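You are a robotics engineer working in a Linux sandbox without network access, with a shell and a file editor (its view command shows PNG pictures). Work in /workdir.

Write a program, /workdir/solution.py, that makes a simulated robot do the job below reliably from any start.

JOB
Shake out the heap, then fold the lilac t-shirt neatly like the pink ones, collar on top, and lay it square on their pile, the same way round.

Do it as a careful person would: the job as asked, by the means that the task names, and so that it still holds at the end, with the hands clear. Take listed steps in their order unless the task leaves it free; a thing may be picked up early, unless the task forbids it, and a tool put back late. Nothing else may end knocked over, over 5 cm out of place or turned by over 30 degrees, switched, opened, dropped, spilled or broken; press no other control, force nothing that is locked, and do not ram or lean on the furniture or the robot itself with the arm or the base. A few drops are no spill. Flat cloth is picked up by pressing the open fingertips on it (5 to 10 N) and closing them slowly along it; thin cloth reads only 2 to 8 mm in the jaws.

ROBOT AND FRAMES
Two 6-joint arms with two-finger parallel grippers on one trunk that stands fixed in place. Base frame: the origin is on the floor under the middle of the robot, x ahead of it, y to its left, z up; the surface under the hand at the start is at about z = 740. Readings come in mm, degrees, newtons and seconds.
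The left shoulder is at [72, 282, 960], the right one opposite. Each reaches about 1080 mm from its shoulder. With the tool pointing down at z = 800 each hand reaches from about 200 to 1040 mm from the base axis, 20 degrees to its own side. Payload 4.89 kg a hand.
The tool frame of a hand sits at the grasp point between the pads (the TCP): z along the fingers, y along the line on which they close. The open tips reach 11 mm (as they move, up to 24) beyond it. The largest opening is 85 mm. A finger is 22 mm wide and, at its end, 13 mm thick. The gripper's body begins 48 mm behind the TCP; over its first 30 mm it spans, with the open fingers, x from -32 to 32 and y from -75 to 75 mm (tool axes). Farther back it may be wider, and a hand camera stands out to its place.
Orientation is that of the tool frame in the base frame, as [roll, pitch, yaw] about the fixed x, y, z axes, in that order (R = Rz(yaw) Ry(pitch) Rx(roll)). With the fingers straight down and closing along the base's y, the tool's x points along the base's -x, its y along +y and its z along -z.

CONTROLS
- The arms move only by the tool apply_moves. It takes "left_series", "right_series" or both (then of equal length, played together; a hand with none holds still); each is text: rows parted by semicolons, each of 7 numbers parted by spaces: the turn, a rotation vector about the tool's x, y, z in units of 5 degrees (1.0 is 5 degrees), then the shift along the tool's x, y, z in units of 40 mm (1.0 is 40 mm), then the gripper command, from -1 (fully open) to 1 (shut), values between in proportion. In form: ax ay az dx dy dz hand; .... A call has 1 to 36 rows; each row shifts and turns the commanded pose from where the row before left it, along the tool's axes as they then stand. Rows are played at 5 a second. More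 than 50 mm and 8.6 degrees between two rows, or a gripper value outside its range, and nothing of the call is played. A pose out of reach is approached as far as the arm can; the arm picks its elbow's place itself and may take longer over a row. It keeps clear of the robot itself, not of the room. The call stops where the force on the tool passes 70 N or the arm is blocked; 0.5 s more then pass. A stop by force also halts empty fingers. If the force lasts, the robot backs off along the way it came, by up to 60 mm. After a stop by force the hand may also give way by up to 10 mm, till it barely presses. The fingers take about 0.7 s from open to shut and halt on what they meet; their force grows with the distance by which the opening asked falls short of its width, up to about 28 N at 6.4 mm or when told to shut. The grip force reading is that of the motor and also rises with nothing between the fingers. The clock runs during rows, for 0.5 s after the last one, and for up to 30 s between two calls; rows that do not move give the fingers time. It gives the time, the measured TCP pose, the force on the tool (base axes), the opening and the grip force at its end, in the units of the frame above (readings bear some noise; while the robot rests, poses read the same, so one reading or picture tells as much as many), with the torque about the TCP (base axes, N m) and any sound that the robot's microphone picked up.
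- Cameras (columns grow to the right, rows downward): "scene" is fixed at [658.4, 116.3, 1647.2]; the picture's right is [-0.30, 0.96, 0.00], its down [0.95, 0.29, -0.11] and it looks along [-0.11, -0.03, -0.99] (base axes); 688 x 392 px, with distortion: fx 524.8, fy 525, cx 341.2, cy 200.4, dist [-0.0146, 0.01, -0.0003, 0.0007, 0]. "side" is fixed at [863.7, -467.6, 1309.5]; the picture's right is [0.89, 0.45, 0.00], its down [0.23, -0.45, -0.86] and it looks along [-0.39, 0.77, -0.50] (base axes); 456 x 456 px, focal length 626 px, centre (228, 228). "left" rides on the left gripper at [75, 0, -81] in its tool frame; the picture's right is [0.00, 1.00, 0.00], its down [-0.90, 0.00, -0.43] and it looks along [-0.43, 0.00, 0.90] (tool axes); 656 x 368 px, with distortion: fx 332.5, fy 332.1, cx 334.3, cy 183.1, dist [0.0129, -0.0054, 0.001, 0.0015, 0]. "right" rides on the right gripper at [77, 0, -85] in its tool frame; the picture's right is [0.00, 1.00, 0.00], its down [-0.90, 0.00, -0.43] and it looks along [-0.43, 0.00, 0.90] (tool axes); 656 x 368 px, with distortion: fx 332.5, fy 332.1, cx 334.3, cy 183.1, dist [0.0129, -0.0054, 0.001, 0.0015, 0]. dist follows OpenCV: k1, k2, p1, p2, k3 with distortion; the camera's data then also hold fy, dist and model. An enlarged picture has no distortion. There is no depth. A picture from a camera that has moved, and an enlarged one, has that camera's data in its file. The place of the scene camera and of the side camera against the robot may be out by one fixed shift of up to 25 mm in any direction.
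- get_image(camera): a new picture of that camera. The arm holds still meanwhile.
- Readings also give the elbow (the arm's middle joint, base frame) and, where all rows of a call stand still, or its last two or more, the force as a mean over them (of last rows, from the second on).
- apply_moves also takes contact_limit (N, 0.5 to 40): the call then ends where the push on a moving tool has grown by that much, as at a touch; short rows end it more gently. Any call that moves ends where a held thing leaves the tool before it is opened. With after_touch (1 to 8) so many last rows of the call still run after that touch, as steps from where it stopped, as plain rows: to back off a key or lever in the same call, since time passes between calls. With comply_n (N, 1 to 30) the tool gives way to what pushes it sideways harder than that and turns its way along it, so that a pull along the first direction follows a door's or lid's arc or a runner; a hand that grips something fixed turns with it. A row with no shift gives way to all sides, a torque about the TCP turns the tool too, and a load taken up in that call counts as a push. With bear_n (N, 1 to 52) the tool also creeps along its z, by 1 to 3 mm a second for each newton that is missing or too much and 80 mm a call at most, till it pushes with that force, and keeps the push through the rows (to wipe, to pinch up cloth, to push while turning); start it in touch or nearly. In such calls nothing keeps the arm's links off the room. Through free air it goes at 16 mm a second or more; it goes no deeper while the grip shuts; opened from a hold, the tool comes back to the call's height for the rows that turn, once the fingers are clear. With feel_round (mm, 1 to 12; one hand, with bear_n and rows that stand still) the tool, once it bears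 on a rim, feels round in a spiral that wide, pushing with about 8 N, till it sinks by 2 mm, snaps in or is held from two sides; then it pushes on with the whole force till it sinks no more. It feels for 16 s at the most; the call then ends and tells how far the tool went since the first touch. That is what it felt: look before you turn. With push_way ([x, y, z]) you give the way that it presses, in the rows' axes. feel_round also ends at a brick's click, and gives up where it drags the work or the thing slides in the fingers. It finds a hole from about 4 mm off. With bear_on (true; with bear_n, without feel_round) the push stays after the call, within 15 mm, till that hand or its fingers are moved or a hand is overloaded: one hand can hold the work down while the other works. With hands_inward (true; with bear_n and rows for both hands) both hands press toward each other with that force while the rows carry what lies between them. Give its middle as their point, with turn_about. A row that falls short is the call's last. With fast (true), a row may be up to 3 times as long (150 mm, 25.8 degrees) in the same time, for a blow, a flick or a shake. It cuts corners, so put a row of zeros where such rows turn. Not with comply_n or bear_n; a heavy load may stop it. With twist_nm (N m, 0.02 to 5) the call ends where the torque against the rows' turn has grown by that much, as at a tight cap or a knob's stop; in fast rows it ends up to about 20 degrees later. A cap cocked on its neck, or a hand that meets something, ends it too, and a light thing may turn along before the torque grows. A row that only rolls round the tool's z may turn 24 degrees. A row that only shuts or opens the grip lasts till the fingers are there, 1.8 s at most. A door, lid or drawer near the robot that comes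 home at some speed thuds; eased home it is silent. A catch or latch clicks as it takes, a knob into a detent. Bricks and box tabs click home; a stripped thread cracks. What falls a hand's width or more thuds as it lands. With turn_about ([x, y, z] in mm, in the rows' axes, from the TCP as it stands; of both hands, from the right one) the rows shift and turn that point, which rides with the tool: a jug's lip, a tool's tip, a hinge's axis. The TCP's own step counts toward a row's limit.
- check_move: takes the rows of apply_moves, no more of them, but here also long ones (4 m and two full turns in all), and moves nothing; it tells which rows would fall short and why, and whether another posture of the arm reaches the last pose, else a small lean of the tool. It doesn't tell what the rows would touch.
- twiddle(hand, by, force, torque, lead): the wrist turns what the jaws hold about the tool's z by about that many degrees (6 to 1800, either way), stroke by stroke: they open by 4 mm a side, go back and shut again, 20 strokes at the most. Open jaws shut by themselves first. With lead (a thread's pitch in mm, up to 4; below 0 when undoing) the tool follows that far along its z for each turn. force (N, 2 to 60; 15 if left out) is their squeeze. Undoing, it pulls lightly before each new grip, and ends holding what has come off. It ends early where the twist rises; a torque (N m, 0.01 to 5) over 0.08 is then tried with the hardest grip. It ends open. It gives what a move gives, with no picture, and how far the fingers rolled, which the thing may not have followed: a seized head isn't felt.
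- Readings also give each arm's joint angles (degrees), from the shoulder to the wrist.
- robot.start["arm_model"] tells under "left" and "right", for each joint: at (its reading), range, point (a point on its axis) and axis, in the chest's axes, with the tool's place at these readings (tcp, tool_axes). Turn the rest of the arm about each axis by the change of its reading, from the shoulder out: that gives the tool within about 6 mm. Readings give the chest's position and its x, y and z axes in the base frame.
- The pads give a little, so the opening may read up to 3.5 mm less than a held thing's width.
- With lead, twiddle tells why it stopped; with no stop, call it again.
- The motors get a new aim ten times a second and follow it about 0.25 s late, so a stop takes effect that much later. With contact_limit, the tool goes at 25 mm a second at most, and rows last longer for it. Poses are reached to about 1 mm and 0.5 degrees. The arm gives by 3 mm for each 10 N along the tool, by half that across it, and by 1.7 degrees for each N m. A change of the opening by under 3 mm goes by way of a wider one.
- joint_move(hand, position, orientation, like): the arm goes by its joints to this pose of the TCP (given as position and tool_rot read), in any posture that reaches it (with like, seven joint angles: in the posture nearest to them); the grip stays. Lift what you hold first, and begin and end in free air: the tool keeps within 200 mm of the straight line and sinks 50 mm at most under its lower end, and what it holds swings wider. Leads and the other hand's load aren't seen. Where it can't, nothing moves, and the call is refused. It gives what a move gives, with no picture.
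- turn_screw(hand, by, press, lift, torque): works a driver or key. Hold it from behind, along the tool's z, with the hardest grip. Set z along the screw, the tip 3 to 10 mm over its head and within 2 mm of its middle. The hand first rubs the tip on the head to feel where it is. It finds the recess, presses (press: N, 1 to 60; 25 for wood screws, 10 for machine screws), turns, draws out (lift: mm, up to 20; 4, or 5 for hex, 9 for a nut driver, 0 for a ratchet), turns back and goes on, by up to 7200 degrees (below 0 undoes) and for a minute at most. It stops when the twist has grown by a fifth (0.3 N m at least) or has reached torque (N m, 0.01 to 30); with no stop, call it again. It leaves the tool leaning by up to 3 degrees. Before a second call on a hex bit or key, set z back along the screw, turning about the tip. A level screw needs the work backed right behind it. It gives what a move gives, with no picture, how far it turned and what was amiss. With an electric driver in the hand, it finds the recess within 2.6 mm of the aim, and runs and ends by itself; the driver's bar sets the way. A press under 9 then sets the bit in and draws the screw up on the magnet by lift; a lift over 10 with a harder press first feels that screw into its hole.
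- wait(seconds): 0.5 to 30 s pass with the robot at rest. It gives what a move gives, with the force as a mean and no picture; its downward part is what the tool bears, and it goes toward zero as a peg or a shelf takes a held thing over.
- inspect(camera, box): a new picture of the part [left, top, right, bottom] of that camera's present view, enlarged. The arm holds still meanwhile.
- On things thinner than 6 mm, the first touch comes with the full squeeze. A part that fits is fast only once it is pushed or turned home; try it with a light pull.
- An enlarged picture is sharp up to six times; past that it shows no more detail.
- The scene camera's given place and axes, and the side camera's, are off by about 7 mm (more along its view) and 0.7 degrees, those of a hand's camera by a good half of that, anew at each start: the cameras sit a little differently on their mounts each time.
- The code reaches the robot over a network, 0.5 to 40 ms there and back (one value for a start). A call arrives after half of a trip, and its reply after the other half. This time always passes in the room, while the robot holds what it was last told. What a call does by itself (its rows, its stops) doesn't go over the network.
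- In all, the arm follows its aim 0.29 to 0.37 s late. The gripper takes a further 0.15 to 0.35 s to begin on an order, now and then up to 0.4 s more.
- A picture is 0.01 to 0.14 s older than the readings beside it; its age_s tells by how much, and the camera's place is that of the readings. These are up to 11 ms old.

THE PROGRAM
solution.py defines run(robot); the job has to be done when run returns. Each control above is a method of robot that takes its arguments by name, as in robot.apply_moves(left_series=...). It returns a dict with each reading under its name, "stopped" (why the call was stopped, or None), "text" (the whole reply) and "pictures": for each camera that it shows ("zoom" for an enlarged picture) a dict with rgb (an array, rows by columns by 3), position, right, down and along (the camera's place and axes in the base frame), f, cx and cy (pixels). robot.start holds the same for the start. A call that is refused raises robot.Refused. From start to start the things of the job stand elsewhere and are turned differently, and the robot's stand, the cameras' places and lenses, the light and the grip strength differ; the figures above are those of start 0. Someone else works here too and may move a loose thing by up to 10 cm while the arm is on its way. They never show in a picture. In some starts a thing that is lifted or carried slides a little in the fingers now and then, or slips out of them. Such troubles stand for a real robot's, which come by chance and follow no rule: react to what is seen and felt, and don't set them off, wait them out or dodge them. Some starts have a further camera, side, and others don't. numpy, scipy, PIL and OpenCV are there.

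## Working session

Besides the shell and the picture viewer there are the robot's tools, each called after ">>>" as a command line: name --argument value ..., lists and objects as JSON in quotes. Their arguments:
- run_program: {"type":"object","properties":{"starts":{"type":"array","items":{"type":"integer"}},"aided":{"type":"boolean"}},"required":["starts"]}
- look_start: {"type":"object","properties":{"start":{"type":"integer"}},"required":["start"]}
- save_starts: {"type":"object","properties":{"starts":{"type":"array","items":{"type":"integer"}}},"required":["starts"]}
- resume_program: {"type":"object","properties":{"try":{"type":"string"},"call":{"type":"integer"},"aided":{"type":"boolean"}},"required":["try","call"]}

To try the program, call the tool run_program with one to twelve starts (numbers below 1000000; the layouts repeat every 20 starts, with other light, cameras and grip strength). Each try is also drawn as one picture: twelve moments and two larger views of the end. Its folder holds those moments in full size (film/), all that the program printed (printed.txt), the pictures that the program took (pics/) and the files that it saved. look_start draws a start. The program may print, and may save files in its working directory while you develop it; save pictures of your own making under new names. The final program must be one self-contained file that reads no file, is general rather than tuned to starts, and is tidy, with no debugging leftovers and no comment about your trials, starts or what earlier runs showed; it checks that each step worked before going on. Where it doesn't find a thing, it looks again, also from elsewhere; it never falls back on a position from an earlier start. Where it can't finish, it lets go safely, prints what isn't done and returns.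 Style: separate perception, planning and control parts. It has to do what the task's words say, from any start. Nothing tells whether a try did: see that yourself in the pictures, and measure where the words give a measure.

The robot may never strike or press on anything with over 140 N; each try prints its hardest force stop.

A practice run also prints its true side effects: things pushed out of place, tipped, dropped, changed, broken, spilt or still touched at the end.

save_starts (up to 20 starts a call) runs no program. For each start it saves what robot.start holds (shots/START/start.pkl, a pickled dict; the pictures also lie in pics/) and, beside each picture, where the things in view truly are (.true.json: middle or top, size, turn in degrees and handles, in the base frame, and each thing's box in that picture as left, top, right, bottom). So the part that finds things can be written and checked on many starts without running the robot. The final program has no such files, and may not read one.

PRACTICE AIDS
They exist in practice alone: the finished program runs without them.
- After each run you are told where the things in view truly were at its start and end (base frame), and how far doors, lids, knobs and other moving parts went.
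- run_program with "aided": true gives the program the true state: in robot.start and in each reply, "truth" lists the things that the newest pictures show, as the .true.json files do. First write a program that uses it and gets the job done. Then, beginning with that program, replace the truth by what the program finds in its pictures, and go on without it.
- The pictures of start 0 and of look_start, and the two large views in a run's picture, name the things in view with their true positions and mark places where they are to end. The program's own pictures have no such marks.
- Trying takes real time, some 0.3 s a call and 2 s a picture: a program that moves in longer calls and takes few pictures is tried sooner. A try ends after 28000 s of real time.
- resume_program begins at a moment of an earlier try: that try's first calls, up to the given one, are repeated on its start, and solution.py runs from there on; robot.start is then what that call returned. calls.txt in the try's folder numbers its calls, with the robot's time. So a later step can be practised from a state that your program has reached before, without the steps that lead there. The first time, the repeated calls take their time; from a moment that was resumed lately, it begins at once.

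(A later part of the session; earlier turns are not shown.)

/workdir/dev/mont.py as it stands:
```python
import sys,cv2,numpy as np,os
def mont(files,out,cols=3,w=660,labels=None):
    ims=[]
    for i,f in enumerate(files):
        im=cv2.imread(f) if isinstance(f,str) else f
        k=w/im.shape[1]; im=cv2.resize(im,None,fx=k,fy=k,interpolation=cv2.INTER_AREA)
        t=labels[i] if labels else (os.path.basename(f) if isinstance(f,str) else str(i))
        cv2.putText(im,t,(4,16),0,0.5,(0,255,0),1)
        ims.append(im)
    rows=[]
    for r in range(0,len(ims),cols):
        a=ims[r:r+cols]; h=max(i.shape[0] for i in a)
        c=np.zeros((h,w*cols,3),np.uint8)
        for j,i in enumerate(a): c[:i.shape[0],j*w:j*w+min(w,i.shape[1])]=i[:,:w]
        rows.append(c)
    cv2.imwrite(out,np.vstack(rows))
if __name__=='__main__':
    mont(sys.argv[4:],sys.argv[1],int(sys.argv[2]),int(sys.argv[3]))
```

```bash
cd /workdir; ls runs; for d in runs/00[3-8]*; do echo $d; grep '^\[[0-9]' $d/printed.txt | cut -c1-260; done
```

```text
002_start0
003_start0
003_start1
003_start3
003_start4
003_start6
003_start9
runs/003_start0
[1|2.0] play 7 rows 1.0s  ('l', [448.9, 330.0, 1200.0], [180.0, 9.9, -180.0], [0.9, -0.5, 0.0], 85.0, 0.1) ('r', [558.5, 38.1, 1248.6], [-179.9, 0.0, 179.9], [0.2, -0.7, 0.1], 0.1, 22.9)
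[5|5.2] play 10 rows 1.5s  ('l', [421.6, 400.3, 1100.2], [-179.8, 0.0, 159.9], [0.3, -0.4, 0.6], 85.0, 0.0) ('r', [776.8, 17.2, 900.2], [-179.9, -0.2, 117.8], [-0.3, -0.6, 1.0], 39.9, 0.0)
[5|6.1] play 1 rows 0.4s  ('l', [421.3, 400.1, 1099.6], [-179.9, 0.0, 159.9], [-0.8, 0.8, -0.6], 85.0, 0.1) ('r', [773.3, 13.8, 873.2], [-180.0, -0.2, 117.4], [0.0, 0.7, 0.1], 39.9, 0.1)
[8|7.3] play 3 rows 3.1s  ('l', [421.2, 400.1, 1099.7], [-179.9, 0.0, 159.9], [-0.2, 0.4, 0.7], 85.0, 0.1) ('r', [773.8, 11.5, 774.0], [179.8, 0.4, 117.4], [0.0, -0.2, 0.0], 39.9, 0.1)
[45|11.1] play 7 rows 36.5s  ('l', [421.2, 400.1, 1099.6], [-179.9, 0.0, 159.9], [0.4, -0.5, 0.6], 85.0, 0.0) ('r', [774.1, 12.5, 768.4], [179.6, 0.5, 117.8], [1.7, -0.3, 5.6], 4.2, 27.7)
[90|15.1] play 17 rows 45.5s  ('l', [421.5, 400.1, 1099.5], [-179.9, 0.0, 159.9], [0.5, 0.4, 1.0], 85.0, 0.1) ('r', [684.1, 60.4, 1395.9], [179.8, 64.7, -152.4], [-0.7, 0.6, -1.4], 4.2, 27.9)
[112|16.7] play 5 rows 22.3s  ('l', [400.6, 350.6, 1150.8], [179.5, 30.3, 140.0], [0.0, 0.5, -0.3], 85.0, 0.0) ('r', [683.7, 60.6, 1395.7], [179.7, 64.7, -152.5], [-0.2, 0.4, -0.8], 4.2, 28.0)
[155|19.9] play 12 rows 34.4s  ('l', [400.4, 349.9, 1151.2], [179.7, 30.3, 140.0], [0.2, -0.6, -0.1], 85.0, 0.1) ('r', [685.0, 54.8, 1399.5], [179.7, 64.8, -152.5], [-0.8, 0.0, -1.2], 4.2, 28.1)
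runs/003_start1
[1|2.2] play 7 rows 1.1s  ('l', [450.0, 329.5, 1199.7], [-180.0, 10.0, -179.9], [-0.2, 0.1, 0.0], 85.4, 0.0) ('r', [559.2, 38.8, 1247.8], [-179.9, 0.3, 180.0], [-0.6, 0.3, 0.0], 0.0, 24.7)
[5|5.3] play 9 rows 2.1s  ('l', [420.1, 399.9, 1099.0], [-179.9, 0.2, 159.9], [0.2, 0.2, 0.4], 85.4, 0.2) ('r', [543.7, 237.0, 903.6], [-179.8, -0.2, 157.6], [-0.4, -0.2, 0.0], 40.0, 0.1)
[6|6.2] play 1 rows 0.5s  ('l', [420.4, 399.7, 1098.6], [-179.9, 0.2, 159.9], [0.0, 0.3, 0.4], 85.4, 0.1) ('r', [545.8, 233.6, 874.3], [-179.9, -0.2, 157.6], [-0.6, -0.6, 0.2], 40.0, 0.1)
[10|7.6] play 3 rows 4.5s  ('l', [420.3, 399.7, 1098.6], [-179.9, 0.2, 159.9], [0.0, -0.2, -0.5], 85.4, 0.1) ('r', [546.3, 237.6, 774.7], [179.7, 0.1, 157.6], [0.9, 0.6, -0.1], 40.0, 0.1)
[55|11.4] play 7 rows 45.2s  ('l', [420.1, 399.7, 1098.7], [-179.9, 0.2, 159.9], [0.1, 0.7, 0.1], 85.4, 0.0) ('r', [546.1, 237.5, 769.3], [-179.9, 0.0, 157.8], [-0.2, -0.2, 4.7], 5.2, 33.0)
[102|15.6] play 16 rows 46.8s  ('l', [420.3, 399.7, 1098.7], [-179.9, 0.2, 159.9], [0.3, 0.6, 0.1], 85.4, 0.0) ('r', [672.6, 59.3, 1396.2], [179.5, 65.4, -152.6], [0.5, 1.1, 0.0], 5.1, 32.8)
[119|17.3] play 5 rows 16.7s  ('l', [398.9, 349.0, 1150.7], [179.9, 29.6, 140.1], [0.2, -0.3, 1.2], 85.4, 0.1) ('r', [672.2, 59.8, 1395.3], [179.6, 65.4, -152.5], [-0.7, 1.2, 0.2], 5.1, 32.9)
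[156|20.5] play 12 rows 28.8s  ('l', [398.8, 349.4, 1150.4], [180.0, 29.6, 140.1], [0.3, 0.7, -0.2], 85.4, 0.0) ('r', [676.7, 50.8, 1398.1], [179.6, 65.4, -152.4], [0.3, 0.1, -0.1], 5.1, 33.4)
runs/003_start3
[1|3.0] play 7 rows 1.4s  ('l', [448.9, 330.0, 1198.8], [179.9, 9.9, -179.9], [-0.6, -0.4, 0.6], 85.0, 0.1) ('r', [560.8, 38.3, 1247.4], [-179.8, -0.2, 179.9], [0.0, -0.5, 0.3], 0.0, 16.4)
[5|6.2] play 12 rows 1.5s  ('l', [421.3, 399.5, 1102.0], [179.9, 0.3, 160.1], [-0.2, -0.5, 0.1], 85.0, 0.0) ('r', [571.0, 242.3, 903.2], [-179.5, 0.3, -86.3], [0.3, -0.1, 0.1], 39.9, 0.1)
[5|7.9] play 1 rows 0.7s  ('l', [421.4, 399.6, 1102.0], [179.8, 0.3, 160.1], [0.0, -0.7, -0.1], 85.0, 0.1) ('r', [570.0, 239.5, 872.5], [179.9, -0.1, -86.8], [0.2, -0.5, 0.4], 39.9, 0.1)
[9|9.1] play 3 rows 3.6s  ('l', [421.4, 399.6, 1102.0], [179.8, 0.3, 160.1], [0.3, 0.8, -0.2], 85.0, 0.1) ('r', [570.2, 240.2, 774.5], [179.9, -0.1, -86.8], [-0.6, 0.4, 0.2], 39.9, 0.0)
[97|17.1] play 7 rows 88.0s  ('l', [421.3, 399.5, 1102.1], [179.8, 0.3, 160.1], [-0.1, 0.3, 0.0], 85.0, 0.1) ('r', [570.1, 240.6, 769.0], [-179.9, -0.1, -86.3], [-1.5, -1.0, 7.1], 6.6, 11.4)
[144|21.5] play 16 rows 47.4s  ('l', [421.5, 399.6, 1102.0], [179.8, 0.3, 160.1], [-0.4, 0.4, -0.7], 85.0, 0.1) ('r', [683.0, 57.7, 1396.0], [179.4, 64.7, -152.6], [0.3, 0.3, -0.5], 4.7, 28.8)
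[160|23.3] play 5 rows 15.4s  ('l', [399.8, 350.9, 1149.8], [-179.6, 30.0, 140.0], [0.1, -0.1, -1.4], 85.0, 0.0) ('r', [683.2, 57.9, 1395.6], [179.4, 64.7, -152.6], [0.3, 0.0, -1.3], 4.7, 28.7)
[189|26.4] play 12 rows 24.3s  ('l', [399.6, 350.9, 1149.8], [-179.5, 30.0, 140.1], [0.6, 0.3, 0.2], 85.0, 0.0) ('r', [680.5, 61.0, 1393.6], [179.4, 64.8, -152.6], [-0.7, -0.8, -1.0], 4.7, 29.2)
runs/003_start4
[1|2.2] play 7 rows 1.4s  ('l', [448.4, 332.1, 1199.0], [-180.0, 10.3, -179.8], [0.8, -0.8, 1.4], 85.6, 0.1) ('r', [559.8, 41.4, 1251.3], [-179.9, 0.3, -180.0], [0.5, -0.1, -0.6], 0.2, 17.6)
[5|5.2] play 10 rows 2.0s  ('l', [420.4, 398.0, 1101.1], [-179.9, -0.3, 160.0], [0.7, 0.9, -0.8], 85.6, 0.1) ('r', [625.3, 247.6, 897.5], [-179.7, -0.1, 118.4], [0.2, -0.3, 0.1], 40.0, 0.1)
[6|6.1] play 1 rows 0.6s  ('l', [420.5, 397.8, 1101.1], [-180.0, -0.3, 160.0], [0.6, 0.4, 0.1], 85.6, 0.0) ('r', [629.2, 250.6, 872.4], [-179.9, -0.1, 118.5], [-0.1, 0.8, -0.3], 40.0, 0.1)
[10|7.4] play 3 rows 3.6s  ('l', [420.4, 397.7, 1101.2], [-180.0, -0.3, 160.0], [0.3, -0.1, -0.8], 85.6, 0.0) ('r', [627.1, 249.0, 775.9], [-179.8, -0.1, 118.5], [-0.1, 0.0, 0.6], 40.0, 0.0)
[85|15.2] play 7 rows 75.1s  ('l', [420.3, 397.8, 1101.2], [-180.0, -0.3, 160.0], [0.7, 0.0, 0.0], 85.6, 0.0) ('r', [627.5, 249.2, 767.0], [179.7, -0.1, 118.5], [-0.2, 0.8, 5.3], 6.3, 7.7)
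[134|19.3] play 17 rows 49.5s  ('l', [420.5, 397.7, 1101.1], [-180.0, -0.3, 160.0], [-0.4, -1.1, -0.8], 85.6, 0.1) ('r', [679.3, 64.1, 1396.8], [179.9, 64.6, -152.2], [0.7, -0.7, 0.0], 6.0, 6.7)
[149|21.0] play 5 rows 15.2s  ('l', [400.5, 350.1, 1149.4], [179.9, 30.1, 139.7], [0.2, 0.7, -0.7], 85.6, 0.0) ('r', [679.5, 64.1, 1396.4], [-179.4, 65.0, -151.6], [0.1, 0.6, -0.9], 6.0, 6.7)
[179|24.3] play 12 rows 23.9s  ('l', [400.2, 350.0, 1149.6], [-180.0, 30.0, 139.7], [-0.3, -0.6, 0.7], 85.6, 0.0) ('r', [682.3, 66.0, 1396.3], [-179.4, 64.9, -151.6], [0.0, 0.2, -1.9], 6.0, 7.2)
runs/003_start6
[1|2.8] play 6 rows 1.4s  ('l', [448.2, 330.4, 1200.9], [-179.9, 10.0, 179.9], [-0.5, -0.3, -0.2], 85.1, 0.0) ('r', [562.7, 39.7, 1249.1], [-180.0, 0.2, -180.0], [0.6, -0.4, -0.2], 0.0, 28.5)
[5|6.3] play 8 rows 1.5s  ('l', [422.5, 398.6, 1099.1], [179.9, -0.2, 160.2], [0.4, -0.7, 0.1], 85.1, 0.1) ('r', [565.1, 107.2, 902.4], [-179.9, -0.1, 170.8], [-0.5, 0.1, -0.2], 40.0, 0.0)
[5|7.2] play 1 rows 0.4s  ('l', [422.5, 398.7, 1099.1], [179.9, -0.2, 160.2], [-1.0, -0.1, -0.5], 85.1, 0.0) ('r', [568.6, 106.4, 872.1], [-179.9, -0.1, 171.3], [0.1, -0.1, 0.3], 40.0, 0.1)
[8|8.4] play 3 rows 2.8s  ('l', [422.5, 398.7, 1099.1], [179.9, -0.2, 160.2], [0.6, -0.1, -1.8], 85.1, 0.1) ('r', [567.2, 107.6, 775.4], [179.7, -0.2, 170.8], [0.3, 0.5, 0.2], 40.0, 0.0)
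[44|12.3] play 7 rows 36.5s  ('l', [422.4, 398.7, 1099.1], [179.9, -0.2, 160.2], [-0.6, -1.0, -0.8], 85.1, 0.1) ('r', [567.3, 109.1, 767.7], [179.5, 0.2, 170.9], [0.9, 1.5, 6.2], 4.8, 36.1)
[92|16.1] play 15 rows 47.7s  ('l', [422.6, 398.6, 1099.1], [179.9, -0.2, 160.2], [0.4, -0.5, 0.8], 85.1, 0.1) ('r', [682.9, 60.6, 1396.2], [179.7, 64.6, -152.5], [-0.1, 0.2, -0.3], 4.5, 35.7)
[114|18.0] play 5 rows 22.3s  ('l', [399.8, 351.3, 1150.3], [179.7, 30.5, 139.8], [1.4, 0.5, 0.3], 85.1, 0.1) ('r', [682.9, 60.6, 1396.0], [179.7, 64.5, -152.6], [-0.5, 0.9, -1.1], 4.5, 36.1)
[152|21.1] play 12 rows 29.7s  ('l', [399.9, 351.4, 1150.3], [179.7, 30.5, 139.8], [0.4, 0.4, 0.2], 85.1, 0.1) ('r', [678.3, 66.0, 1394.5], [-179.5, 64.7, -151.4], [0.4, 0.1, -0.8], 4.5, 35.4)
runs/003_start9
[1|2.1] play 6 rows 1.2s  ('l', [450.7, 329.4, 1201.2], [180.0, 10.1, -179.9], [0.1, 0.4, 0.3], 85.2, 0.0) ('r', [561.6, 39.6, 1251.6], [-180.0, 0.3, -180.0], [0.7, -0.7, 0.3], 0.1, 14.4)
[5|5.0] play 9 rows 1.8s  ('l', [419.2, 400.5, 1098.5], [-179.7, 0.0, 160.0], [0.6, 0.1, 0.2], 85.2, 0.1) ('r', [475.3, 152.9, 898.1], [180.0, -0.4, -157.7], [-0.1, -0.2, 0.2], 40.3, 0.1)
[5|5.8] play 1 rows 0.5s  ('l', [419.3, 400.4, 1098.5], [-179.7, -0.1, 160.0], [0.3, 0.7, 0.6], 85.2, 0.1) ('r', [476.6, 153.6, 873.5], [-179.9, 0.1, -157.3], [-0.4, 0.8, 0.4], 40.3, 0.0)
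[8|7.1] play 3 rows 2.4s  ('l', [419.3, 400.5, 1098.5], [-179.7, -0.1, 160.0], [0.4, -0.5, -0.6], 85.2, 0.1) ('r', [477.0, 154.7, 775.5], [179.6, 0.1, -157.8], [0.5, -0.2, 0.4], 40.3, 0.0)
[80|14.9] play 7 rows 72.2s  ('l', [419.2, 400.5, 1098.6], [-179.7, -0.1, 160.0], [0.5, 0.1, 0.6], 85.2, 0.2) ('r', [477.2, 155.1, 767.3], [179.8, 0.4, -157.6], [-0.7, 2.0, 5.5], 7.2, 8.2)
[128|19.0] play 16 rows 48.3s  ('l', [419.3, 400.5, 1098.5], [-179.7, -0.1, 160.0], [0.4, 0.2, -0.1], 85.2, 0.0) ('r', [684.3, 61.6, 1396.2], [-179.8, 64.6, -151.9], [-0.9, -0.8, 0.2], 6.8, 7.7)
[144|20.7] play 5 rows 15.6s  ('l', [400.1, 349.9, 1149.4], [179.3, 29.8, 139.7], [0.5, 0.4, -0.2], 85.2, 0.1) ('r', [684.5, 61.7, 1395.8], [-179.8, 64.6, -151.9], [0.6, -0.6, -0.6], 6.8, 7.6)
[179|23.8] play 12 rows 27.2s  ('l', [400.1, 350.0, 1149.6], [179.4, 29.8, 139.7], [0.2, 0.0, 0.6], 85.2, 0.1) ('r', [681.1, 64.7, 1397.4], [-179.8, 64.6, -151.9], [1.0, 0.3, -0.2], 6.8, 7.8)
```

```bash
cd /workdir; ls runs/003_start0/pics | grep png; python3 - <<'E'
import sys; sys.path.insert(0,'dev')
from mont import mont; import glob,cv2
ims=[];lab=[]
for s in (0,1,4,9,3,6):
    L=sorted(glob.glob(f'runs/003_start{s}/pics/*_left.png'))[1:]
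    for f in L: ims.append(cv2.rotate(cv2.imread(f),cv2.ROTATE_180)); lab.append(f'{s} '+f[-12:])
    S=sorted(glob.glob(f'runs/003_start{s}/pics/*_side.png'))[-1]
    im=cv2.imread(S); im=cv2.resize(im,(368,368)); im=cv2.copyMakeBorder(im,0,0,0,288,0); ims.append(im); lab.append('side')
mont(ims,'tmp/a.jpg',3,520,lab)
E
```

```text
000_left.png
000_right.png
000_scene.png
000_side.png
002_right.png
003_scene.png
012_left.png
013_side.png
014_right.png
016_left.png
017_side.png
018_scene.png
```

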